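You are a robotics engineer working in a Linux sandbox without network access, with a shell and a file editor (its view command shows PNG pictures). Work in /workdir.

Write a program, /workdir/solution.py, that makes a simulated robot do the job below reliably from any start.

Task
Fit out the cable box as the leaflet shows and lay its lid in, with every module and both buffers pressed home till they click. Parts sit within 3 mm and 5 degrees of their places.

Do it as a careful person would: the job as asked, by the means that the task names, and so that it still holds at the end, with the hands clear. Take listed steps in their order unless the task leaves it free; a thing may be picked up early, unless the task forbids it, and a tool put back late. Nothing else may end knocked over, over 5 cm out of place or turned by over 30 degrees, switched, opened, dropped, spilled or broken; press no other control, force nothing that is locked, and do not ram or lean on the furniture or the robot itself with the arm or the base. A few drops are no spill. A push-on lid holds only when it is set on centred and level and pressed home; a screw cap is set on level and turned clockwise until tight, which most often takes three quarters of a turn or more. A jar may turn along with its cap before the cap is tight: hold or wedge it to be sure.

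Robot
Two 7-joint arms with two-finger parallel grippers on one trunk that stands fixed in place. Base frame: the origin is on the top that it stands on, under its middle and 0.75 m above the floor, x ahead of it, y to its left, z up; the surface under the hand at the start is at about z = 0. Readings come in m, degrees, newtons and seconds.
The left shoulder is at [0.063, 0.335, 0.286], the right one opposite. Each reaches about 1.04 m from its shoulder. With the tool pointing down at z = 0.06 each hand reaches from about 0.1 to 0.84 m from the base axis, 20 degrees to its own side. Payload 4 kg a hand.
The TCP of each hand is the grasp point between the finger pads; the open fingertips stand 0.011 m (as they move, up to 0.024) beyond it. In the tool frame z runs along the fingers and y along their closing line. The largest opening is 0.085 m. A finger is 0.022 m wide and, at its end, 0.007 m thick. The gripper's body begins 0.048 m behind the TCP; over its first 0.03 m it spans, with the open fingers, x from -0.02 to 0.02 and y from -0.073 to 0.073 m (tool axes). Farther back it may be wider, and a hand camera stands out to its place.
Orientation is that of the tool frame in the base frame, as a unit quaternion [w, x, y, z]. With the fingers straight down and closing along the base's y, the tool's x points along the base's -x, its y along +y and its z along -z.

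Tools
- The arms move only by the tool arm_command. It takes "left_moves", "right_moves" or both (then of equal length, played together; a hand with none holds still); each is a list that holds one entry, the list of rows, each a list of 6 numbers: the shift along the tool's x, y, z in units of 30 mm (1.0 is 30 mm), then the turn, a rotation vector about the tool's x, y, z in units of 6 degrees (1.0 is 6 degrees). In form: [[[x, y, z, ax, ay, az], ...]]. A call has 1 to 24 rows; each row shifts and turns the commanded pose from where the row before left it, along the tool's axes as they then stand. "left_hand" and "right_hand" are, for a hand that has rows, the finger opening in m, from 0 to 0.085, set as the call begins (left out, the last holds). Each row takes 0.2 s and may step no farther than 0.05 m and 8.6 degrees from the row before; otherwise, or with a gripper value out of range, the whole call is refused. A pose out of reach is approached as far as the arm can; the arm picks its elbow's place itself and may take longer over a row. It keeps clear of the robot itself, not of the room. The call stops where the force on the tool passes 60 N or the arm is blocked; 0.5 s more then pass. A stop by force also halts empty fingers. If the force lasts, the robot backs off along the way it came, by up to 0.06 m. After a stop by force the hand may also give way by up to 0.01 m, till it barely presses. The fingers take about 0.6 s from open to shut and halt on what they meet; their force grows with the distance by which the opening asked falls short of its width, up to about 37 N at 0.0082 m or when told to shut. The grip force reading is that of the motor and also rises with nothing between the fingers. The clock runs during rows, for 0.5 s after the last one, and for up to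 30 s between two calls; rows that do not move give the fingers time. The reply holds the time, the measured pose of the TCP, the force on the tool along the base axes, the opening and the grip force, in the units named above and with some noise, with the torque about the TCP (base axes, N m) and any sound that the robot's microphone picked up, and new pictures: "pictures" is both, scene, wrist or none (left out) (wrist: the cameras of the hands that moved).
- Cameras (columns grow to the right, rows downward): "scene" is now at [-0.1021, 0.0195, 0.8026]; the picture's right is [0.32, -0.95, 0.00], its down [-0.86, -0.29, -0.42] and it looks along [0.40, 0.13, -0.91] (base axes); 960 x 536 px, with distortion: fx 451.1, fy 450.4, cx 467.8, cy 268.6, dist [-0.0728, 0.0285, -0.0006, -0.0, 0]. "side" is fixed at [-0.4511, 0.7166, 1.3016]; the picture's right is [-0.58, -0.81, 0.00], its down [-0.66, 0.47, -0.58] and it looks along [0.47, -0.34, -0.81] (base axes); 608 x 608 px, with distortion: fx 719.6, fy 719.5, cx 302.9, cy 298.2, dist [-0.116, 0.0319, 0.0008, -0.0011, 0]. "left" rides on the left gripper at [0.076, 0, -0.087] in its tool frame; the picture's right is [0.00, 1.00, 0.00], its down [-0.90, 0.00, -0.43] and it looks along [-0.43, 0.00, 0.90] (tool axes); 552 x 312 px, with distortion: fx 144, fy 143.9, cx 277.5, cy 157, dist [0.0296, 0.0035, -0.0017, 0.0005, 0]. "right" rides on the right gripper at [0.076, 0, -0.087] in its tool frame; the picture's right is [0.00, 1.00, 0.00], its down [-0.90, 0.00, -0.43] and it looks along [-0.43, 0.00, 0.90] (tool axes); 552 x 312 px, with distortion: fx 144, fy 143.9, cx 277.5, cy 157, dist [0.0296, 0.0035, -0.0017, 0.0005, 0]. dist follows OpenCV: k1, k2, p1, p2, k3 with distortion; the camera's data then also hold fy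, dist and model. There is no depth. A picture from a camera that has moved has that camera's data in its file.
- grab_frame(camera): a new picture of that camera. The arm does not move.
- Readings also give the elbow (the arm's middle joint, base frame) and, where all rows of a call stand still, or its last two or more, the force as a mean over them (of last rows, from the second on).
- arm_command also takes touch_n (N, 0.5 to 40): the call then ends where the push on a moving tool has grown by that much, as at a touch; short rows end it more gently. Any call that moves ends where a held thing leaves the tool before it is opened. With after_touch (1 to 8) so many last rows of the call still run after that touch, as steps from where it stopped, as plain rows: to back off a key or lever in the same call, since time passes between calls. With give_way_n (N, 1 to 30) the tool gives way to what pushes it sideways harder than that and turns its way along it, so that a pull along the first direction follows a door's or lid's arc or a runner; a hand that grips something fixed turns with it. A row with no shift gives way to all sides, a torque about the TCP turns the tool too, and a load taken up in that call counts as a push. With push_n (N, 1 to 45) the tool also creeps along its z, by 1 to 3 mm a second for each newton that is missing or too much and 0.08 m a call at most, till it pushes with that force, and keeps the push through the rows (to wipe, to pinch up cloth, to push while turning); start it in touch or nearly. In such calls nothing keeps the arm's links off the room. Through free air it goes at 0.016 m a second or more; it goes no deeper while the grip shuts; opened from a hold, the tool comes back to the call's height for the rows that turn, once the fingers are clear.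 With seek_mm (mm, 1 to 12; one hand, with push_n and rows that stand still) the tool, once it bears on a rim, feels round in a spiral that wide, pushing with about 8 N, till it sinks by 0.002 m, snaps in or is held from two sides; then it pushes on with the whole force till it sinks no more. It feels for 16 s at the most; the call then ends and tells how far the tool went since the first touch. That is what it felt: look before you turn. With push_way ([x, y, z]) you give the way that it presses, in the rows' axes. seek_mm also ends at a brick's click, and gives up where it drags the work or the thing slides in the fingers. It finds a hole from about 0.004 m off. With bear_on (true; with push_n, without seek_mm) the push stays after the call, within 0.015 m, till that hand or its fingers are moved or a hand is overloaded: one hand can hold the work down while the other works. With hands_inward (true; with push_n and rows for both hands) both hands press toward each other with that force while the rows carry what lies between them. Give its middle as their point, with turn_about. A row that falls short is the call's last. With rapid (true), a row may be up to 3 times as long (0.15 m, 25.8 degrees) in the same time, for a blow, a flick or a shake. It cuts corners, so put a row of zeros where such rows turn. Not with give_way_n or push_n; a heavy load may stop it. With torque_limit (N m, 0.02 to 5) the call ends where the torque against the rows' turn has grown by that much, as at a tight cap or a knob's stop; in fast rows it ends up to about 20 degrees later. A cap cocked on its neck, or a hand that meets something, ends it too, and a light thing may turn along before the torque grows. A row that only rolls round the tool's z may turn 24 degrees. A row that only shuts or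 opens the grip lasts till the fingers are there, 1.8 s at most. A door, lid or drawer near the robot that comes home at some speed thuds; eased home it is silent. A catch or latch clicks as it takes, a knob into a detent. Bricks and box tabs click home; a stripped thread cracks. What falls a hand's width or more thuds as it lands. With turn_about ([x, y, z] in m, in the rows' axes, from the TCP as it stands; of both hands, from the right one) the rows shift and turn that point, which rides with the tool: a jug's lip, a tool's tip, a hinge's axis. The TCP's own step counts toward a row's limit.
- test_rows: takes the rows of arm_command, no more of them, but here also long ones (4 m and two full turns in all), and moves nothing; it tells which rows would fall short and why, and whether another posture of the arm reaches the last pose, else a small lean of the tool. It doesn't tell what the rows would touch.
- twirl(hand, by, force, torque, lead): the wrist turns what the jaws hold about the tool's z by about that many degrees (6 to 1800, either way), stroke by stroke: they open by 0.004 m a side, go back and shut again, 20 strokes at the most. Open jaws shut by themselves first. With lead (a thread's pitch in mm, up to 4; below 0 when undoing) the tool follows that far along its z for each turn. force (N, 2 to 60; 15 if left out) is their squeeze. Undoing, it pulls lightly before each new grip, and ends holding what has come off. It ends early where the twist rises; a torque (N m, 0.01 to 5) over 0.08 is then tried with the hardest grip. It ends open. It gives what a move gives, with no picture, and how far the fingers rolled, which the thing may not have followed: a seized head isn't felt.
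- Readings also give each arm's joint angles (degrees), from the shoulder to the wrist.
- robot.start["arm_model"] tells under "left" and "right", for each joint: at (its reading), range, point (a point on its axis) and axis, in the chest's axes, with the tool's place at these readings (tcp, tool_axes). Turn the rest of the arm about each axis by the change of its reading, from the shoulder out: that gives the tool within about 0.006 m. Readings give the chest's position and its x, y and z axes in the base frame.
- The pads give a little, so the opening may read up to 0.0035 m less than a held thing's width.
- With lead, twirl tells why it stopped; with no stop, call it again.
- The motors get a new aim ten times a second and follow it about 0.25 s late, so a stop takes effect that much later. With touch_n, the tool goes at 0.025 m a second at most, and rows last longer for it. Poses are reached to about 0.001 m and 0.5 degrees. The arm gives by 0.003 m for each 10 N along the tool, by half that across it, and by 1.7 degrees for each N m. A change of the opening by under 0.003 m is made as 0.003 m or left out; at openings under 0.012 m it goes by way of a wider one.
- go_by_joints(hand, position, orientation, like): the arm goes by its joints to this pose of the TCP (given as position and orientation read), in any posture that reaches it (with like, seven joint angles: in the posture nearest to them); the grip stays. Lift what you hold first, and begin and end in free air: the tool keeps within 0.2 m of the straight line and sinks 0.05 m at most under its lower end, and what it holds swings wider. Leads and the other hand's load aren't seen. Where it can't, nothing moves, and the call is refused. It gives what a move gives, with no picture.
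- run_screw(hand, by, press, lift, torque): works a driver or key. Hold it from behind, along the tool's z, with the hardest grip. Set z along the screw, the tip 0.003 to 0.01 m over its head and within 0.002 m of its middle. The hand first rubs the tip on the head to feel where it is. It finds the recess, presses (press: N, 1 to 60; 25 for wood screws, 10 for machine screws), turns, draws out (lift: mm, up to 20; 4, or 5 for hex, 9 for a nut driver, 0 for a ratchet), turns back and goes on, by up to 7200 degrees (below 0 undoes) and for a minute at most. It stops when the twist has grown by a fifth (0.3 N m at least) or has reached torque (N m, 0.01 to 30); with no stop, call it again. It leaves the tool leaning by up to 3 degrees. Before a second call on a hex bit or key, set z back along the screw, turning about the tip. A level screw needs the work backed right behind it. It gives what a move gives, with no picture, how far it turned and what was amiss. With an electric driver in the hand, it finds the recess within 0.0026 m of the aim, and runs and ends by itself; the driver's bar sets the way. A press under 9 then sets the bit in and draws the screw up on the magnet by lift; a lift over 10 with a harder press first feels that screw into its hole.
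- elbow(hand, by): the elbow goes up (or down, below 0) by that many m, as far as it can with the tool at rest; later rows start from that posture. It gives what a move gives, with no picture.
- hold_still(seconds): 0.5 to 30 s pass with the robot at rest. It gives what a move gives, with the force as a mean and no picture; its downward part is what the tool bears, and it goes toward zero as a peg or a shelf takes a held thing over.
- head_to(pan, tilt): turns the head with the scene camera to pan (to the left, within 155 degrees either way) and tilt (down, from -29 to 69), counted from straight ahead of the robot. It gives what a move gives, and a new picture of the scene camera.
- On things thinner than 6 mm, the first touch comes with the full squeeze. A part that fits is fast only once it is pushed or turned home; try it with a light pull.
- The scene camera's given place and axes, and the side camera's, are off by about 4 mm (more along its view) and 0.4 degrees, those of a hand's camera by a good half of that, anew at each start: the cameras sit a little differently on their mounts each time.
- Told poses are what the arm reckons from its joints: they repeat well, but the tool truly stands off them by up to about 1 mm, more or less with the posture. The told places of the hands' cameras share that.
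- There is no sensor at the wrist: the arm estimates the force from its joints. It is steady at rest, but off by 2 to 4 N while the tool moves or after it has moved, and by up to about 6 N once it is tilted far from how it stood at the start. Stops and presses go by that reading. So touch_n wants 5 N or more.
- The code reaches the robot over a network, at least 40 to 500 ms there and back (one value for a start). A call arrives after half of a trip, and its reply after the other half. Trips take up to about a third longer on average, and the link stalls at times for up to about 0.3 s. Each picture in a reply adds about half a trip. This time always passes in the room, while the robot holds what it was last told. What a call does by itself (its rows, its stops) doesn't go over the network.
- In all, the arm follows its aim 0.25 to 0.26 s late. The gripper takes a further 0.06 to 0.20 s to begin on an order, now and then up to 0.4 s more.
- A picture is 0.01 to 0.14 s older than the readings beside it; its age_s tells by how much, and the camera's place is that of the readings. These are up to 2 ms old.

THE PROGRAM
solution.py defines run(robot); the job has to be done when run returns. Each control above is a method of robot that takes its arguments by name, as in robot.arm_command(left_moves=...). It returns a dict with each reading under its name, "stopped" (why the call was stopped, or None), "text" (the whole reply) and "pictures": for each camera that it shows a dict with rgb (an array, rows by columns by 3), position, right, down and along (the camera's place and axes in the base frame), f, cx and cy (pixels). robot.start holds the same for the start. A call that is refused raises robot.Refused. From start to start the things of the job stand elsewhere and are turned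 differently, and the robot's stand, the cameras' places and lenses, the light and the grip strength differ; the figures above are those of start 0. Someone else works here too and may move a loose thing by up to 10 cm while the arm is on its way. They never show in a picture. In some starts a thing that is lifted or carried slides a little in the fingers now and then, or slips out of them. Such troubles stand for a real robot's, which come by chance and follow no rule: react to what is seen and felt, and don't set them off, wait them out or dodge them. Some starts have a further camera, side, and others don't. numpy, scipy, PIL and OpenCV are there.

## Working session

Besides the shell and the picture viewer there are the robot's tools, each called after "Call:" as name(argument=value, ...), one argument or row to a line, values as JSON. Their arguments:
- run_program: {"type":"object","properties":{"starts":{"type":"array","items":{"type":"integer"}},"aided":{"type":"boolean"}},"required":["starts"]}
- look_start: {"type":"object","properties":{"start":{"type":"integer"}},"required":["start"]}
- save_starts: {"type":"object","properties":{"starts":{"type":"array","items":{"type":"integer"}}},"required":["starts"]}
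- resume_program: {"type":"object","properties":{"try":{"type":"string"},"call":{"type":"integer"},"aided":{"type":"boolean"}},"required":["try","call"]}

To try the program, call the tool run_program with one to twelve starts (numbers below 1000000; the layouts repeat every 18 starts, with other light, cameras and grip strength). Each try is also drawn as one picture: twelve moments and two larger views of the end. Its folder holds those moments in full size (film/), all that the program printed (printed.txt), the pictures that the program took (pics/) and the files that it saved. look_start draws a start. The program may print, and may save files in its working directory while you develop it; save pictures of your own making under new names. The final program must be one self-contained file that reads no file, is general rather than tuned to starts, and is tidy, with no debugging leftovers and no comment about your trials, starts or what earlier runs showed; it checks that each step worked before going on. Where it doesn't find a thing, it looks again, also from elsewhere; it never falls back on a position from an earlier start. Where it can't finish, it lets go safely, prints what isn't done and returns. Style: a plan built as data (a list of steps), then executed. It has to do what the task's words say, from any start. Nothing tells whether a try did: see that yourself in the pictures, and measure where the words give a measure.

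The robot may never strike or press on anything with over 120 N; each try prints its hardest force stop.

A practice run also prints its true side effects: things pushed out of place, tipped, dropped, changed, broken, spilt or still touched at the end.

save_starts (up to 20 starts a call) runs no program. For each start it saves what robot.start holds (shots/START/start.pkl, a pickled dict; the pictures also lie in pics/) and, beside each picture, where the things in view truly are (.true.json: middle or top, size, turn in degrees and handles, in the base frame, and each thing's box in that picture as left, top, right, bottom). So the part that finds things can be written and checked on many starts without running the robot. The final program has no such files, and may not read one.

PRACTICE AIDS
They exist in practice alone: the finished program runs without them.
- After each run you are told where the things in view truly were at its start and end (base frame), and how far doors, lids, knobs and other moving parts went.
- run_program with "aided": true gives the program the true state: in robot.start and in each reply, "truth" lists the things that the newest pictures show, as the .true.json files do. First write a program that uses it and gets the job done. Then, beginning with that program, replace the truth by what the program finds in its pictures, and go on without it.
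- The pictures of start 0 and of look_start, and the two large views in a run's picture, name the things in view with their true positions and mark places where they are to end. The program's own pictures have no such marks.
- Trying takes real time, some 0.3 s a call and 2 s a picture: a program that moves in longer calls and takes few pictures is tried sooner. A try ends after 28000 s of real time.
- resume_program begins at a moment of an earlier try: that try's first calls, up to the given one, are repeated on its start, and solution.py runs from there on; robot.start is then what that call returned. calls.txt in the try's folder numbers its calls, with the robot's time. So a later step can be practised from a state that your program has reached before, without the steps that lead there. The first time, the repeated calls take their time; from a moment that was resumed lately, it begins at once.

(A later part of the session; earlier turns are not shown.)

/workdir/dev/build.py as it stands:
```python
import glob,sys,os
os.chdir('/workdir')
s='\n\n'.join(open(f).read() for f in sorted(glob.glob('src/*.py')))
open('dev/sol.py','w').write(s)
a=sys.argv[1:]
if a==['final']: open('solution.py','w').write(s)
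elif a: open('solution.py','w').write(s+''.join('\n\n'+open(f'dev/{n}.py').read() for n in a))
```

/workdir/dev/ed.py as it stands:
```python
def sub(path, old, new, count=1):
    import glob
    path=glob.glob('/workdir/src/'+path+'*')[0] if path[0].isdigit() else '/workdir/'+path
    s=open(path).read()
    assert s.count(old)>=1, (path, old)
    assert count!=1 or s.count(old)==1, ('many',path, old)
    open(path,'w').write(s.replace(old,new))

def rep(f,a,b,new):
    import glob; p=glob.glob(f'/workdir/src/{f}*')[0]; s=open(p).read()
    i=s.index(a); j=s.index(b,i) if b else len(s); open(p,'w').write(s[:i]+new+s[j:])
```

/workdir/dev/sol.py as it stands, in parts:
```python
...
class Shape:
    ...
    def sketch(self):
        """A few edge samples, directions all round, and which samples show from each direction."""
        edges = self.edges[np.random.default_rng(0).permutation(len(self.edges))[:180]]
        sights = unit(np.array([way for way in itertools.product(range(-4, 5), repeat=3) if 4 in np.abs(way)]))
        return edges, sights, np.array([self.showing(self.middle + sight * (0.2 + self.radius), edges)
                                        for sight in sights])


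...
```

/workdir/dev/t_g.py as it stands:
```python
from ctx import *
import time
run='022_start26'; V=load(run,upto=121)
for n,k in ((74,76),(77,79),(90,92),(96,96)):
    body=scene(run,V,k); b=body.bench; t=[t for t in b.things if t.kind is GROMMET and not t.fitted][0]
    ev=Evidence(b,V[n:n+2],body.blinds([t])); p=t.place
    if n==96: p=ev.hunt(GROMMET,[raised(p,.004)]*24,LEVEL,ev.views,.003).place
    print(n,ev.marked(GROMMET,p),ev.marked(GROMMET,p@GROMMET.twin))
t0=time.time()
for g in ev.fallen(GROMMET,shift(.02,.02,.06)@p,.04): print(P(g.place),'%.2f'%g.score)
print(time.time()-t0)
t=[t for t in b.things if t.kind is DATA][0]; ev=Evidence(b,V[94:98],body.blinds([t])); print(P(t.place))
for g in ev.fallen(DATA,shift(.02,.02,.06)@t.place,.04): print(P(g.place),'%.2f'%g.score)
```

```bash
cd /workdir/dev; python - <<'E'
from ed import sub
sub('62','shape.sketch[0][:80].astype','shape.sketch[0][:80, 0].astype')
E
python build.py; OMP_NUM_THREADS=1 python t_g.py 2>&1|cut -c1-200; cat ctx.py fake.py rec.py show.py lg.sh t_plan.py t_why.py
```

```text
74 -2.5014985 -6.539324
77 -2.7988224 -9.807167
90 -6.6464252 2.8105764
96 -5.9533157 -2.9931529
(296.5 -292.0 55.5 | yaw 90.8 tilt 179.7) 0.49
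(318.5 -291.9 54.9 | yaw 90.9 tilt 158.9) 0.35
(267.6 -194.9 53.8 | yaw -178.4 tilt 159.9) 0.27
(296.2 -288.4 56.2 | yaw -90.1 tilt 171.9) 0.48
(272.4 -203.1 61.5 | yaw 0.5 tilt 170.1) 0.29
2.0068228244781494
(306.7 -243.6 4.1 | yaw -88.6 tilt 0.0)
(307.3 -243.5 3.8 | yaw -88.2 tilt 2.4) 0.73
(307.4 -243.6 3.9 | yaw -88.2 tilt 2.5) 0.74
(444.8 -289.7 -7.3 | yaw -90.2 tilt 20.5) 0.32
(361.5 -236.9 42.6 | yaw 1.0 tilt 61.8) 0.30
(307.3 -243.6 3.8 | yaw -178.2 tilt 2.5) 0.73
from rec import *
import fake
cv2.setNumThreads(1)
def scene(run,V,n):
    m=V[n].meta; b=Bench(THINGS); b.height=m['height']; b.leaflet=m['leaflet']; b.mounts=V[n].mounts
    for t,(k,p,f) in zip(b.things,m['things']):
        t.fitted=f
        if p is not None: t.place,t.found=p,True
    return Body(fake.Fake(int(run.split('start')[1])%18),b)
from rec import *; from truth import *
LP=pickle.load(open('/workdir/dev/leaflets.pkl','rb'))
class Fake:
    class Refused(Exception): pass
    def __init__(s,n): s.start=start(n); s.r={**s.start,'text':'','stopped':None}; s.n=0
    def go_by_joints(s,hand,position,orientation,like):
        s.r={**s.r,hand+'_position':position,hand+'_orientation':orientation,hand+'_joint angles':like}; s.n+=1; return s.r
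    def grab_frame(s,camera): return {'text':'','stopped':None,'pictures':{camera:s.start['pictures'][camera]}}
    def test_rows(s,**k): return {'text':'ok'}
    def arm_command(s,**k):
        h='left' if 'left_moves' in k else 'right'
        T=pose(s.r[h+'_position'],Rotation.from_quat(np.roll(s.r[h+'_orientation'],-1)).as_matrix()); stop=None
        for row in k[h+'_moves'][0]:
            N=T@shift(*np.array(row[:3])*.03)@turn(*np.array(row[3:])*6)
            if 'touch_n' in k and hand_solids(s.r[h+'_grip_width']).bottoms(N)<-0.009: stop='touch'; break
            T=N
        s.r={**s.r,h+'_position':T[:3,3],h+'_orientation':np.roll(Rotation.from_matrix(T[:3,:3]).as_quat(),1),h+'_grip_width':k.get(h+'_hand',s.r[h+'_grip_width'])}
        return {**s.r,'stopped':stop,'pictures':{'left':s.start['pictures']['left']}}
from sol import *
import pickle,glob,vis
def P(T):
    if T is None: return "None"
    return "(%.1f %.1f %.1f | yaw %.1f tilt %.1f)" % (*T[:3, 3] * 1000, wrapped(heading(T[:, 1]) - 90), np.degrees(np.arccos(np.clip(T[2, 2], -1, 1))))
def load(run,shared=None,upto=10**9):
    d=sorted(glob.glob(f'/workdir/runs/*{run}'))[-1]; out=[]
    with open(d+'/views.pkl','rb') as f:
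        while len(out)<upto:
            try: a,meta=pickle.load(f)
            except EOFError: break
            v=View.__new__(View); v.__dict__.update(a); v.meta=meta
            if 'robot' in a: v.robot=Solids(a['robot'])
            else: v.robot=MAST+joined(hand_solids(meta['openings'][h]).moved(meta['tools'][h]) for h in HANDS)
            v.mounts=shared if shared is not None else defaultdict(pose,v.mounts); out.append(v)
    return out
def draw(v,items=(),z=2,at=None,r=60,label=None,mask=False,g=0.7):
    im=vis.enh(v.rgb,g)
    if mask:
        m=cv2.resize((v.robot_depths<8).astype(np.uint8),None,fx=4,fy=4,interpolation=cv2.INTER_NEAREST)[2:,2:]; m=np.pad(m,((0,8),(0,8)))[:im.shape[0],:im.shape[1]]>0; im[m]=im[m]*0.6+np.array([0,90,0])
    o=np.zeros(2) if at is None else v.pixels(np.array([at]))[0]-r
    size=(im.shape[1]*z,im.shape[0]*z) if at is None else (2*r*z,2*r*z)
    im=cv2.warpAffine(im,np.array([[z,0,-z*o[0]],[0,z,-z*o[1]]],float),tuple(map(int,size)),flags=cv2.INTER_CUBIC)
    for it in items:
        shape,place=it[:2]
        if place is None: continue
        e=shape.edges[shape.showing(within(place,v.eye),shape.edges)]
        if len(e):
            for u in (v.pixels(carry(place,e[:,0]))-o)*z: 
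                if 0<=u[0]<size[0]-1 and 0<=u[1]<size[1]-1: im[int(round(u[1])),int(round(u[0]))]=it[2] if len(it)>2 else (255,0,255)
    cv2.putText(im,f'{v.number} {v.camera}' if label is None else str(label),(3,14),0,0.45,(255,255,0),1)
    return im
KINDS={k.name:k for k in (BOX,FRAME,LID,SWITCH,CHARGER,HOLDER,SOCKET,GROMMET,DATA,BUFFER)}
# show.py run kindname v1,v2.. [r z] [overlay 0/1] ; several groups separated by '/'
from rec import *
import sys
ims=[]
for g in ' '.join(sys.argv[2:]).split('/'):
    a=g.split(); ns=[int(x) for x in a[2].split(',')]; V=load(a[0],upto=max(ns)+1); r,z=(int(a[3]),int(a[4])) if len(a)>3 else (25,6)
    name,_,k=a[1].partition(':'); name=name.replace('_',' ')
    for n in ns:
        v=V[n]; ts=[p for kk,p,f in v.meta['things'] if kk==name]
        if name=='all': ims.append(draw(v,[(KINDS[kk].shape,p) for kk,p,f in v.meta['things']] if len(a)>5 else [],z)); continue
        p=ts[int(k or 0)] if name[0].isalpha() else pose(np.array(eval(name))/1000)
        sh=KINDS[name].shape if name[0].isalpha() else None
        ims.append(draw(v,[(sh,p)] if len(a)>5 else [],z,carry(p,sh.middle) if sh else p[:3,3],r))
vis.sheet(ims,int(sys.argv[1]),'a.png')
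#!/bin/bash
# lg.sh run from to  : compact log lines
sed -n "$2,$3p" /workdir/runs/$1/log.txt | sed -e "s/'//g" -e 's/ q \[[^]]*\]//' -e 's/stopped in row \([0-9]*\).*changed by.*/TOUCH r\1/' -e 's/\(left\|right\)_moves: /n/' -e 's/ cpu[0-9]*//' -e 's/, like: \[[^]]*\]//' -e 's/| yaw //g' -e 's/ tilt / /g' -e 's/^ *//' -e 's/ *$//' | grep -v "test_rows.*every row" | awk '/^view/{printf " v%s", $2; next} {printf "\n%s", $0}' | cut -c1-${4:-170}; echo
from t_buf import *; import sys,time
NM={'cable box':BOX,'cord grommet':GROMMET,'flap frame':FRAME,'flap lid':LID,'switch module':SWITCH,'socket module':SOCKET,'charger module':CHARGER,'data module':DATA,'lid buffer':BUFFER,'buffer holder':HOLDER}
def world(n):
    if n>100: b,body=stock(n); s=Scout(body); s.views=load(f"start{n}",b.mounts,18)[4:]; s.calibrate()
    else:
        T=truth(n); b=Bench([NM[x['name']] for x in T if x['name'] in NM]); b.leaflet=LP[n]; b.height=T[0]['foot_top_z'][0]
        for t,x in zip(b.things,[x for x in T if x['name'] in NM]):
            t.found=True; t.place=pose((*x['centre'][:2],b.height))@turn(z=x['yaw'])@t.shape.rests[-1 if x['tilt']>150 else 0]
        body=Body(Fake(n),b)
        for x in T:
            if 'leaflet' in x['name']: b.leaflet=pose((*x['centre'][:2],b.height))@turn(z=x['yaw'])
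    for t,(x,y,a) in zip([t for t in b.things if t.kind is BUFFER and not t.found],{**B,130:[(65,-50,157),(-74,-52,80)]}.get(n,[])[::-1]):
        t.found=True; t.place=pose((x/1e3,y/1e3,b.height))@turn(z=a or 0)@t.shape.rests[0]
    for a in body.arms: a.park()
    return b,body
tilt=lambda w:np.degrees(np.arccos(np.clip(-w.stroke[-1][2,2],-1,1)))
if __name__=='__main__':
  for n in map(int,sys.argv[1:]):
    b,body=world(n); f=Fitter(body); o=[]; t0=time.time()
    take,place=box_shift(body,PLAN)
    if take: o.append('SHIFT '+P(inverse(f.box.place)@place)); f.box.place=place
    for step in PLAN:
        parts=[t for t in b.things if t.kind is step.kind and not t.fitted]
        if not parts: continue
        seat=f.seat(step); part=min(parts,key=lambda t:apart(t.place,seat)); s=step.kind.name[:2]
        try:
            for _ in range(4):
                take,give,place=next_move(body,part,seat,step.entry*MM); part.place=place
                s+=' %s%.1f/%.1f'%(take.arm.name[0].upper(),take.cost,give.cost)+('@%.0f'%tilt(give) if place is seat and tilt(give)>1 else '')
                if place is seat: break
        except Trouble as e: s+=' FAIL(%s)'%str(e)[:28]
        part.place=seat; part.fitted=True; o+=[s]*(step.kind in(BUFFER,FRAME) or 'FAIL' in s)
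    print(n,'%.0fs'%(time.time()-t0),' | '.join(o),flush=True)
from t_plan import *
def why(n,k,at,top=3):
    b,body=world(n); f=Fitter(body)
    for step in PLAN[:k+1]:
        seat=f.seat(step); part=min([t for t in b.things if t.kind is step.kind and not t.fitted],key=lambda t:apart(t.place,seat))
        if step is not PLAN[k]: part.place=seat; part.fitted=True
    place,entry=(seat,step.entry*MM) if at else (part.place,0)
    print('==',n,step.words,'seat' if at else 'pick',P(place))
    named={'mast':MAST,'feet':joined(foot_solids(a.chain) for a in body.arms),'leaf':LEAFLET_SOLIDS.moved(b.leaflet),'wall':WALL.moved(b.leaflet),'self':part.shape.solids.moved(place),**{t.kind.name+str(i):t.shape.solids.moved(t.place) for i,t in enumerate(b.known([part]))}}
    near=lambda S,T,skip='':min((round(float(S.gaps_to(r,T).min()*1e3),1),k) for k,r in named.items() if k!=skip)
    print(' lift',near(part.shape.solids,np.array([raised(place,entry+h) for h in(.036,.066)]),'self'))
    for arm in body.arms:
        c=arm.clearance(without=part); o=[]
        for g in part.shape.grasps:
            for like in part.shape.likes:
                tool=place@like@g.tool
                if -tool[2,2]<.45 or hand_solids(g.width).bottoms(tool)<b.height+.0003: continue
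                st=np.array([[raised(tool,entry+h) for h in (.066,.006)]+[tool]])
                if np.isfinite(c.postures(st)[1][0]): o.append((near(hand_solids(g.width+.007),st[0]),round(np.degrees(np.arccos(min(1,-tool[2,2]))))))
        print(' ',arm.name,'d%.0f'%(np.linalg.norm((place[:3,3]-arm.chain.shoulder)[:2])*1e3),len(o),sorted(set(o))[::-1][:top])
if __name__=='__main__':
    for a in sys.argv[1:]: why(*map(int,a.split(',')))
```

```bash
cd /workdir; cat src/45* src/35*
```

```text
# ---------------------------------------------------------------- keeping clear of things

MARGIN = 10 * MM
LINK_RADIUS = 0.07
SWIVELS = (0, 25, -25, 50, -50)
ELBOW_UP_FOLDS = ((-8, 130, 58), (8, 90, 82))
UPRIGHT_FOLDS = ((-12, 25, 15), (8, 25, 15))
MAST = (drum(55, (0, 45)) + rod((0, 0, 0), (0, 0, 0.06), 0.042) + block((-112, 82), 32, (82, 102))
        + block((-100, -50), 25, (100, 118)) + rod((0, 0, 0.1), (-0.155, 0, 0.72), 0.024)
        + rod((-0.13, 0, 0.78), (-0.11, 0, 0.85), 0.1))


def link_solids(chain, posture):
    """An arm without its hand."""
    joints = chain.forward(np.array([posture]))[1][0]
    return rod(chain.shoulder, joints[3], 0.06) + rod(joints[3], joints[5], 0.055)


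def foot_solids(chain):
    foot = pose((*chain.shoulder[:2], 0))
    return (rod((0, 0, 0), (0, 0, 0.2), 0.048) + rod((0, 0, 0.22), (0, 0, 0.29), 0.068)
            + block(51, 51, (0, 3)) + block((-62, -30), 28, (0, 110), 8)).moved(foot)


class Clearance:
    """Tells how near one arm, with what it holds, comes to the room, and finds ways through it."""

    def __init__(self, chain, room, floor, hand):
        self.chain, self.room, self.floor, self.hand = chain, room, floor, hand

    def of_hand(self, tools):
        return np.minimum(self.hand.gaps_to(self.room, tools), self.hand.bottoms(tools) - self.floor)

    def of_links(self, postures):
        joints = self.chain.forward(postures)[1]
        centres = np.concatenate([np.linspace(joints[:, 1], joints[:, 3], 9)[4:],
                                  np.linspace(joints[:, 3], joints[:, 5], 7)[1:]])
        return np.minimum(self.room.gaps(centres), centres[..., 2] - self.floor).min(0) - LINK_RADIUS

    def of_arm(self, postures):
        postures = np.asarray(postures)
        return np.minimum(self.of_hand(self.chain.forward(postures)[0]), self.of_links(postures))

    def postures(self, strokes):
        """For each stroke, a row of tool poses, the posture to begin it in and its cost, infinite if out of reach."""
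        chosen, costs = np.zeros((len(strokes), 7)), np.full(len(strokes), np.inf)
        wrists = strokes[..., :3, 3] - self.chain.hand * strokes[..., :3, 2] - self.chain.shoulder
        near = (np.abs(np.linalg.norm(wrists, axis=-1) - 0.485) < 0.245).all(1)
        for swivel, bend in itertools.product(SWIVELS, (1, -1)):
            open_ = np.flatnonzero(near & np.isinf(costs))
            if not len(open_):
                break
            found, slack = self.chain.solve(strokes[open_].reshape(-1, 4, 4), swivel, bend)
            good = (slack > 2) & (found[:, 3] > 20) & (np.abs(found[:, 4]) < 125) & (np.abs(found[:, 5]) > 8)
            good[good] = self.of_links(found[good]) > MARGIN
            cost = np.where(good, 4 / np.maximum(slack, 1) + np.abs(found[:, 6]) / 400 + abs(swivel) / 20, np.inf)
            found = found.reshape(len(open_), -1, 7)
            smooth = np.ptp(found, axis=1).max(1) < 60
            chosen[open_], costs[open_] = found[:, 0], np.where(smooth, cost.reshape(len(open_), -1).max(1), np.inf)
        return chosen, costs

    def passes(self, start, end):
        postures = np.linspace(start, end, 3 + int(np.abs(end - start).max() / 2))
        return all(gaps.min() > min(MARGIN, gaps[0] - MM, max(gaps[-1] - MM, 0))
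                   for gaps in (self.of_links(postures), self.of_hand(self.chain.forward(postures)[0])))

    def waypoints(self, start, goal, strays):
        """Postures by which a route may lead: over its ends, folded ones, and so many strays round each of them."""
        postures = []
        for end in (start, goal):
            tool = self.chain.forward(end[None])[0][0]
            lifted, slack = self.chain.solve([raised(tool, height) for height in (0.04, 0.1, 0.2, 0.3)],
                                             end[2] * self.chain.signs[2], np.sign(end[5] * self.chain.signs[5]))
            postures += list(lifted[slack > 1])
        for swing in np.unique(np.clip(np.add.outer((start[0], goal[0]), (-40, 0, 40)), -170, 170)):
            postures += [folded(swing, fold, roll) for fold in ELBOW_UP_FOLDS + UPRIGHT_FOLDS
                         for roll in (start[6], goal[6])]
        postures = np.vstack([postures, np.random.default_rng(0).normal(np.repeat([start, goal] * 8 + postures, strays, 0), 15)])
        return list(postures[(self.of_arm(postures) > MARGIN) & (self.chain.slack(postures) > 2)])

    def route(self, start, goal, strays=0):
        """The shortest chain of postures from start to goal whose straight joint moves are all clear."""
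        nodes = np.array([start, goal] + self.waypoints(start, goal, strays))
        costs = np.linalg.norm((nodes[:, None] - nodes) * (1, 1, 1, 1, 0.6, 0.6, 0.4), axis=2) + 5
        checked = set()
        while True:
            lengths, previous = dijkstra(costs, indices=1, return_predecessors=True)
            if np.isinf(lengths[0]):
                if strays:
                    raise Trouble("there is no clear way for the arm")
                return self.route(start, goal, 4)
            path = [0]
            while path[-1] != 1:
                path.append(previous[path[-1]])
            for leg in zip(path, path[1:]):
                if leg not in checked and not self.passes(*nodes[list(leg)]):
                    costs[leg] = costs[leg[::-1]] = np.inf
                    break
                checked.add(leg)
            else:
                return nodes[path]


def folded(swing, fold, roll):
    return np.array([swing, fold[0], 0, fold[1], 0, fold[2], roll], float)
# ---------------------------------------------------------------- fitting shapes to the edges in pictures

CAMERA_PLAY = np.array([3 * MM] * 3 + [np.radians(0.4)] * 3)
# How many pixels off an edge is looked for, round by round.
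FINE, WIDE = (2, 1.5, 1.5), (6, 5, 4, 3, 2, 1.5, 1.5)


def play(shifts, turns, frame=pose()):
    """How far a pose may give along and about the axes of a frame, in millimetres and degrees."""
    return np.kron(np.eye(2), frame[:3, :3]) * np.concatenate([np.multiply(shifts, MM), np.radians(turns)])


STEADY, LEVEL, FREE = play((1, 1, 0), (0, 0, 1)), play((10, 10, 0), (0, 0, 10)), play((10, 10, 10), (10, 10, 10))


def nudged(place, pivot, change):
    return pose(pivot + change[:3]) @ turn(*np.degrees(change[3:])) @ pose(-pivot) @ place


class Sighting:
    """The edges of a part that one view should show."""

    def __init__(self, shape, place, view, blinds):
        points = carry(place, shape.edges[:, 0])
        shown = view.frames(points)
        shown[shown] = shape.showing(within(place, view.eye), shape.edges[shown])
        shown[shown] = ~(blinds.hide(view.eye, points[shown], 2 * MM) | view.robot.hide(view.eye, points[shown]))
        self.view, self.edges = view, shape.edges[shown]

    def measure(self, place, reach):
        """For each edge sample: its point, the pixels by which a metre's shift moves it across, the pixels by
        which the picture's edge lies off it, its weight, and how clear that edge is."""
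        points = carry(place, self.edges[:, 0])
        pixels = self.view.pixels(points)
        slopes = (self.view.pixels(points[:, None] + np.eye(3) * MM) - pixels[:, None]) / MM
        stretch = np.einsum("ni,nij->nj", self.edges[:, 1] @ place[:3, :3].T, slopes) * EDGE_STEP
        along = unit(stretch)
        across = along[:, ::-1] * (-1, 1)
        misses, clear = self.nearest_edges(pixels, along, across, reach)
        weights = np.minimum(np.linalg.norm(stretch, axis=1) / 3, 1)
        pairs = KDTree(pixels).query_pairs(4, output_type="ndarray").T
        spacing = np.abs(((pixels[pairs[0]] - pixels[pairs[1]]) * across[pairs[0]]).sum(1))
        parallel = np.abs((along[pairs[0]] * along[pairs[1]]).sum(1)) > 0.95
        weights[pairs[:, parallel & (spacing > 0.6) & (spacing < 3)]] *= 0.25
        return points, np.einsum("nij,nj->ni", slopes, across), misses, weights, clear

    def nearest_edges(self, pixels, along, across, reach):
        steps = np.arange(-reach - 1.25, reach + 1.3, 0.5)
        strips = (pixels[:, None, None] + across[:, None, None] * steps[:, None, None]
                  + along[:, None, None] * np.array([-1.2, 0, 1.2])[:, None])
        profiles = sample(self.view.rgb, strips).mean(2)
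        rises = np.linalg.norm(profiles[:, 3:] - profiles[:, :-3], axis=2)
        before, rise, after, offsets = rises[:, :-2], rises[:, 1:-1], rises[:, 2:], steps[1:-4] + 0.75
        peaks = rise * ((rise > before) & (rise >= after))
        best = np.arange(len(pixels)), (peaks * np.exp(-(offsets / reach) ** 2)).argmax(1)
        bend = np.minimum(before - 2 * rise + after, -1e-6)
        return offsets[best[1]] + ((before - after) / bend)[best] / 4, np.clip(peaks[best] / self.view.noise - 1, 0, 1)


@dataclass(eq=False)
class Guess:
    """A pose of a shape, with the share of its edges that the pictures bear out and how much of them they show."""
    shape: Shape
    place: np.ndarray
    play: np.ndarray
    blinds: Solids
    support: float = 0.0
    shown: float = 0.0
    score: float = 0.0


def adjust(guesses, views, reaches, mounts=None, lift=0.0):
    """Move the guesses onto the edges in the views; with mounts the cameras give too, with lift the table does."""
    cameras = sorted({view.camera for view in views}) if mounts is not None else []
    sightings = [(index, guess, Sighting(guess.shape, guess.place, view, guess.blinds))
                 for index, guess in enumerate(guesses) for view in views]
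    sightings = [entry for entry in sightings if len(entry[2].edges) > 3]
    total = np.zeros((len(guesses) + len(cameras) + 1, 6))
    for reach in reaches if sightings else ():
        levers, offsets, trusts, tallies = [], [], [], np.zeros((len(guesses), 2))
        for index, guess, sighting in sightings:
            points, pulls, misses, weights, clear = sighting.measure(guess.place, reach)
            lever, view = np.zeros((len(points), *total.shape)), sighting.view
            arms = points - carry(guess.place, guess.shape.middle)
            lever[:, index] = np.hstack([pulls, np.cross(arms, pulls)]) @ guess.play
            lever[:, -1, 0] = pulls[:, 2] * lift
            if cameras:
                pulls = pulls @ view.place[:3, :3]
                lever[:, len(guesses) + cameras.index(view.camera)] = -CAMERA_PLAY * np.hstack(
                    [pulls, np.cross(within(view.place, points), pulls)])
            levers.append(lever.reshape(len(points), -1))
            offsets.append(misses)
            trusts.append(weights * clear)
            tallies[index] += (weights * clear * np.exp(-(misses / 1.1) ** 4)).sum(), weights.sum()
        step = robust_step(np.vstack(levers), np.concatenate(offsets), np.concatenate(trusts), total.ravel(), reach / 3)
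        step = step.reshape(total.shape)
        total += step
        for guess, change, (borne, shown) in zip(guesses, step, tallies):
            moved = nudged(guess.place, carry(guess.place, guess.shape.middle), guess.play @ change)
            guess.place, guess.support, guess.shown = raised(moved, step[-1, 0] * lift), borne / (shown + 1), shown
        for camera, change in zip(cameras, step[len(guesses):]):
            mounts[camera] = mounts[camera] @ nudged(pose(), np.zeros(3), change * CAMERA_PLAY)
    return guesses


def robust_step(levers, offsets, trusts, so_far, scale):
    """The least-squares step that explains the offsets, heeding far-off ones little and keeping the total small."""
    step = np.zeros(len(so_far))
    for width in scale * np.array([3, 2, 1, 1]):
        weighted = levers.T * (trusts / (1 + ((offsets - levers @ step) / width) ** 2))
        step = np.linalg.solve(weighted @ levers + np.eye(len(step)), weighted @ offsets - so_far)
    return step


def fit(shape, place, views, freedom, blinds, reaches):
    return adjust([Guess(shape, place, freedom, blinds)], views, reaches)[0]
```

```bash
cd /workdir; echo "{41:(1,5), 42:(3,8), 47:(6,9), 50:(0,10), 'all':(), 'seed':0}" > dev/drop.txt; python dev/build.py harness x_drop; ls runs | tail -3; ls runs/022_start19; du -sh runs; df -h . | tail -1
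```

```text
022_start26
022_start28
022_start30
calls.txt
film
film.png
log.txt
pics
printed.txt
solution.py
state0.pkl
state1.pkl
state10.pkl
state2.pkl
state3.pkl
state4.pkl
state5.pkl
state6.pkl
state7.pkl
state8.pkl
state9.pkl
stock.pkl
views.pkl
3.2G	runs
/dev/vda        252G  4.8G   77G   6% /
```

Call:
run_program(
  starts=[41,42,47,50,51,52,49],
  aided=true,
)

```text
start 41: the program ran to its end; ended at 2061 s after 759 calls; force stops 0; side effects: cbox grommet1 is still touched; picture: runs/023_start41/film.png
truly, at the start (base frame, m): cable box middle [0.29, -0.154, 0.022], turned -51.0 degrees; cord grommet middle [-0.114, 0.155, 0.008], turned 59.0 degrees; cord grommet middle [-0.182, 0.0, 0.008], turned 10.0 degrees; flap frame middle [0.288, 0.089, 0.004], turned -50.0 degrees; flap lid middle [0.507, -0.202, 0.002], turned -51.0 degrees; switch module middle [0.42, -0.457, 0.01], turned 147.0 degrees; socket module middle [0.545, -0.535, 0.01], turned 98.0 degrees; socket module middle [0.19, -0.324, 0.01], turned -11.0 degrees; charger module middle [0.521, -0.426, 0.01], turned -177.0 degrees; data module middle [0.189, -0.223, 0.01], turned -57.0 degrees; lid buffer middle [0.104, -0.097, 0.0], turned 91.0 degrees; lid buffer middle [0.046, -0.091, 0.0], turned 128.0 degrees; cable box leaflet middle [0.552, 0.065, 0.126], turned -49.0 degrees; buffer holder middle [0.147, 0.064, 0.011], turned -50.0 degrees
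truly, at the end (base frame, m): cable box middle [0.291, -0.153, 0.022], turned -51.0 degrees; cord grommet middle [0.192, -0.029, 0.036], turned 128.0 degrees; cord grommet middle [0.202, -0.032, 0.061], turned 130.0 degrees; flap frame middle [0.288, 0.089, 0.004], turned -50.0 degrees; flap lid middle [0.507, -0.202, 0.002], turned -51.0 degrees; switch module middle [0.232, -0.059, 0.018], turned -52.0 degrees; socket module middle [0.3, -0.146, 0.018], turned 128.0 degrees; socket module middle [0.266, -0.102, 0.018], turned 129.0 degrees; charger module middle [0.334, -0.189, 0.018], turned 128.0 degrees; data module middle [0.368, -0.232, 0.018], turned -51.0 degrees; lid buffer middle [0.104, -0.097, 0.0], turned 91.0 degrees; lid buffer middle [0.046, -0.091, 0.0], turned 128.0 degrees; buffer holder middle [0.147, 0.064, 0.011], turned -50.0 degrees; cable box leaflet middle [0.552, 0.065, 0.126], turned -49.0 degrees
While trying to click a socket into bay 2: dropped on purpose.
While trying to slide a grommet into the left notch: dropped on purpose.
While trying to slide a grommet into the left notch: the grommet slipped out of the fingers.
While trying to slide a grommet into the left notch: the grommet slipped out of the fingers.
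While trying to slide a grommet into the left notch: the grommet does not go in.
While trying to slide a grommet into the left notch: the grommet does not go in.
DEV CAP
DEV CAP

start 42: the program ran to its end; ended at 3085 s after 1057 calls; force stops 0; side effects: none; picture: runs/023_start42/film.png
truly, at the start (base frame, m): cable box middle [0.249, -0.17, 0.02], turned -42.0 degrees; cord grommet middle [-0.193, 0.083, 0.006], turned 141.0 degrees; cord grommet middle [-0.092, -0.244, 0.006], turned -44.0 degrees; flap frame middle [0.206, 0.084, 0.002], turned -41.0 degrees; flap lid middle [0.453, -0.18, 0.0], turned -43.0 degrees; switch module middle [0.555, -0.484, 0.008], turned 50.0 degrees; socket module middle [0.224, -0.36, 0.008], turned -97.0 degrees; socket module middle [0.312, -0.441, 0.008], turned 91.0 degrees; charger module middle [0.45, -0.365, 0.008], turned 162.0 degrees; data module middle [0.472, -0.537, 0.008], turned 54.0 degrees; lid buffer middle [-0.016, -0.097, -0.003], turned 38.0 degrees; lid buffer middle [0.074, -0.223, -0.003], turned -172.0 degrees; cable box leaflet middle [0.496, 0.086, 0.123], turned -42.0 degrees; buffer holder middle [0.087, 0.038, -0.003], turned -42.0 degrees
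truly, at the end (base frame, m): cable box middle [0.249, -0.171, 0.02], turned -43.0 degrees; cord grommet middle [0.365, -0.279, 0.034], turned 137.0 degrees; cord grommet middle [0.132, -0.063, 0.034], turned 137.0 degrees; flap frame middle [0.249, -0.171, 0.045], turned -43.0 degrees; flap lid middle [0.453, -0.18, 0.0], turned -43.0 degrees; switch module middle [0.176, -0.088, 0.016], turned 137.0 degrees; socket module middle [0.216, -0.125, 0.016], turned -43.0 degrees; socket module middle [0.257, -0.162, 0.016], turned 137.0 degrees; charger module middle [0.297, -0.199, 0.016], turned 137.0 degrees; data module middle [0.338, -0.237, 0.016], turned -43.0 degrees; lid buffer middle [0.173, -0.129, 0.004], turned 12.0 degrees; lid buffer middle [0.074, -0.223, -0.003], turned -172.0 degrees; buffer holder middle [0.087, 0.038, -0.003], turned -42.0 degrees
While trying to click the charger into bay 4: dropped on purpose.
Done: slide a grommet into the left notch.
Done: slide a grommet into the right notch.
While trying to click a buffer into the left hole: dropped on purpose.
While trying to click a buffer into the left hole: the buffer is not to be found.
While trying to click a buffer into the left hole: the buffer is not to be found.
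DEV CAP

start 47: the program ran to its end; ended at 1593 s after 561 calls; force stops 0; side effects: cbox on the floor; picture: runs/023_start47/film.png
truly, at the start (base frame, m): cable box middle [0.257, -0.128, 0.02], turned -56.0 degrees; cord grommet middle [0.155, 0.372, 0.006], turned 43.0 degrees; cord grommet middle [0.094, 0.062, 0.006], turned 58.0 degrees; flap frame middle [0.291, 0.103, 0.002], turned -50.0 degrees; flap lid middle [0.522, -0.169, 0.0], turned -52.0 degrees; switch module middle [0.607, -0.387, 0.008], turned 132.0 degrees; socket module middle [0.376, -0.317, 0.008], turned -31.0 degrees; socket module middle [0.337, -0.562, 0.008], turned -8.0 degrees; charger module middle [0.203, -0.337, 0.008], turned -64.0 degrees; data module middle [0.36, -0.44, 0.008], turned 10.0 degrees; lid buffer middle [0.056, -0.187, -0.002], turned -126.0 degrees; lid buffer middle [0.04, 0.079, -0.002], turned -118.0 degrees; cable box leaflet middle [0.522, 0.126, 0.124], turned -49.0 degrees
truly, at the end (base frame, m): cable box middle [-0.796, 0.032, -0.73], turned -2.0 degrees; cord grommet middle [0.155, 0.372, 0.006], turned 43.0 degrees; cord grommet middle [0.094, 0.062, 0.006], turned 58.0 degrees; flap frame middle [0.291, 0.103, 0.002], turned -50.0 degrees; flap lid middle [0.522, -0.169, 0.0], turned -52.0 degrees; switch module middle [0.136, -0.104, 0.008], turned 91.0 degrees; socket module middle [0.376, -0.317, 0.008], turned -31.0 degrees; socket module middle [0.337, -0.562, 0.008], turned -8.0 degrees; charger module middle [0.203, -0.337, 0.008], turned -64.0 degrees; data module middle [0.36, -0.44, 0.008], turned 10.0 degrees; lid buffer middle [0.036, -0.18, -0.002], turned 151.0 degrees; lid buffer middle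 [0.04, 0.079, -0.002], turned -118.0 degrees; buffer holder middle [0.144, 0.081, 0.009], turned -56.0 degrees; cable box leaflet middle [0.522, 0.126, 0.124], turned -49.0 degrees
While trying to click the switch into bay 1: the switch slipped out of the fingers.
While trying to click the switch into bay 1: the box is not where it was.
While trying to click the switch into bay 1: the box is not to be found.
While trying to click the switch into bay 1: the box is not to be found.
While trying to click the switch into bay 1: the box is not to be found.
DEV CAP

start 50: the program ran to its end; ended at 1514 s after 705 calls; force stops 0; side effects: none; picture: runs/023_start50/film.png
truly, at the start (base frame, m): cable box middle [0.179, 0.135, 0.028], turned 84.0 degrees; cord grommet middle [0.286, 0.419, 0.014], turned -28.0 degrees; cord grommet middle [0.223, 0.398, 0.014], turned -83.0 degrees; flap frame middle [0.465, 0.356, 0.01], turned -96.0 degrees; flap lid middle [0.414, -0.092, 0.008], turned 92.0 degrees; switch module middle [0.255, -0.16, 0.015], turned 126.0 degrees; socket module middle [0.177, -0.103, 0.015], turned -112.0 degrees; socket module middle [0.206, -0.263, 0.015], turned 175.0 degrees; charger module middle [0.209, -0.355, 0.015], turned 155.0 degrees; data module middle [0.056, -0.146, 0.015], turned 20.0 degrees; lid buffer middle [0.302, 0.502, 0.005], turned -149.0 degrees; lid buffer middle [0.153, 0.366, 0.005], turned 85.0 degrees; buffer holder middle [0.338, 0.37, 0.005], turned -97.0 degrees; cable box leaflet middle [0.624, 0.074, 0.131], turned -97.0 degrees
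truly, at the end (base frame, m): cable box middle [0.179, 0.135, 0.028], turned 84.0 degrees; cord grommet middle [0.195, 0.292, 0.042], turned -95.0 degrees; cord grommet middle [0.163, -0.023, 0.042], turned -96.0 degrees; flap frame middle [0.179, 0.135, 0.053], turned 84.0 degrees; flap lid middle [0.148, 0.162, 0.073], turned 83.0 degrees; switch module middle [0.156, 0.027, 0.024], turned -96.0 degrees; socket module middle [0.161, 0.081, 0.023], turned -95.0 degrees; socket module middle [0.167, 0.136, 0.023], turned 84.0 degrees; charger module middle [0.173, 0.191, 0.024], turned 84.0 degrees; data module middle [0.178, 0.245, 0.024], turned -96.0 degrees; lid buffer middle [0.227, 0.261, 0.051], turned -165.0 degrees; lid buffer middle [0.2, 0.002, 0.051], turned 160.0 degrees; buffer holder middle [0.338, 0.37, 0.005], turned -97.0 degrees; cable box leaflet middle [0.624, 0.074, 0.131], turned -97.0 degrees
While trying to click the switch into bay 1: dropped on purpose.
While trying to click the charger into bay 4: the charger slipped out of the fingers.
Done: slide a grommet into the left notch.
While trying to slide a grommet into the right notch: the grommet slipped out of the fingers.
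Done: slide a grommet into the right notch.
While trying to lay the lid into the frame: dropped on purpose.
While trying to lay the lid into the frame: no hand can get at the lid.
While trying to lay the lid into the frame: no hand can get at the lid.
While trying to lay the lid into the frame: no hand can get at the lid.
DEV CAP

start 51: the program ran to its end; ended at 1143 s after 545 calls; force stops 0; side effects: none; picture: runs/023_start51/film.png
truly, at the start (base frame, m): cable box middle [0.293, -0.203, 0.025], turned -43.0 degrees; cord grommet middle [-0.096, -0.014, 0.011], turned 27.0 degrees; cord grommet middle [0.065, -0.122, 0.011], turned 123.0 degrees; flap frame middle [0.256, 0.064, 0.007], turned -44.0 degrees; flap lid middle [0.569, -0.216, 0.005], turned -39.0 degrees; switch module middle [0.436, -0.487, 0.013], turned 136.0 degrees; socket module middle [0.491, -0.555, 0.013], turned -151.0 degrees; socket module middle [0.246, -0.399, 0.013], turned 155.0 degrees; charger module middle [0.47, -0.409, 0.013], turned 173.0 degrees; data module middle [0.568, -0.472, 0.013], turned 91.0 degrees; lid buffer middle [0.235, -0.295, 0.003], turned 40.0 degrees; lid buffer middle [0.022, -0.233, 0.003], turned -27.0 degrees; cable box leaflet middle [0.537, 0.059, 0.129], turned -44.0 degrees
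truly, at the end (base frame, m): cable box middle [0.293, -0.203, 0.025], turned -43.0 degrees; cord grommet middle [0.409, -0.312, 0.039], turned -43.0 degrees; cord grommet middle [0.177, -0.095, 0.039], turned 137.0 degrees; flap frame middle [0.293, -0.203, 0.05], turned -43.0 degrees; flap lid middle [0.299, -0.195, 0.066], turned -43.0 degrees; switch module middle [0.221, -0.119, 0.021], turned 137.0 degrees; lid buffer middle [0.364, -0.318, 0.048], turned 86.0 degrees
Done: slide a grommet into the left notch.
Done: slide a grommet into the right notch.
Done: lay the lid into the frame.

start 52: the program ran to its end; ended at 1126 s after 464 calls; force stops 0; side effects: none; picture: runs/023_start52/film.png
truly, at the start (base frame, m): 
truly, at the end (base frame, m): cable box middle [0.291, 0.03, 0.028], turned -99.0 degrees; cord grommet middle [0.315, 0.187, 0.042], turned 81.0 degrees; cord grommet middle [0.267, -0.127, 0.042], turned -99.0 degrees; flap frame middle [0.291, 0.03, 0.053], turned -99.0 degrees; flap lid middle [0.301, 0.029, 0.069], turned -99.0 degrees; socket module middle [0.302, 0.028, 0.024], turned 81.0 degrees; socket module middle [0.311, 0.083, 0.024], turned 81.0 degrees
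While trying to click a socket into bay 3: the left arm would fall short.
Done: slide a grommet into the left notch.
Done: slide a grommet into the right notch.
Done: lay the lid into the frame.

start 49: the program ran to its end; ended at 1232 s after 576 calls; force stops 0; side effects: none; picture: runs/023_start49/film.png
truly, at the start (base frame, m): 
truly, at the end (base frame, m): cable box middle [0.416, -0.233, 0.027], turned -95.0 degrees; cord grommet middle [0.402, -0.391, 0.041], turned 85.0 degrees; flap frame middle [0.415, -0.233, 0.052], turned -95.0 degrees; flap lid middle [0.425, -0.233, 0.068], turned -95.0 degrees; socket module middle [0.428, -0.234, 0.023], turned 85.0 degrees; charger module middle [0.423, -0.289, 0.023], turned 85.0 degrees; data module middle [0.418, -0.344, 0.023], turned 85.0 degrees
Done: slide a grommet into the left notch.
Done: slide a grommet into the right notch.
Done: lay the lid into the frame.
```

```bash
cd /workdir; grep -n "STEP\|PRINT\| move" runs/023_start47/log.txt | cut -c1-220 | head; 
```

```text
197:STEP click the switch into bay 1 call 127
208: move switch right SEAT take 0.2 (607.9 -387.1 32.8 | yaw -137.5 tilt 0.0) op65 give 0.5 (206.5 -29.9 40.8 | yaw -146.3 tilt 0.0) op57 0.3s
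222:PRINT While trying to click the switch into bay 1: the switch slipped out of the fingers.
274: move switch right via (-257.3 115.3 -8.7 | yaw 0.0 tilt 0.0) take 0.8 (503.7 -222.4 29.3 | yaw 86.4 tilt 30.3) op65 give 2.2 (-257.3 102.7 25.5 | yaw -90.0 tilt 60.0) op65 9.8s
316: move switch left SEAT take 0.2 (-257.4 116.1 32.8 | yaw 0.4 tilt 0.0) op65 give 0.3 (206.5 -29.9 40.8 | yaw -236.3 tilt 0.0) op57 0.4s
346:PRINT While trying to click the switch into bay 1: the box is not where it was.
518:PRINT While trying to click the switch into bay 1: the box is not to be found.
690:PRINT While trying to click the switch into bay 1: the box is not to be found.
861:PRINT While trying to click the switch into bay 1: the box is not to be found.
```

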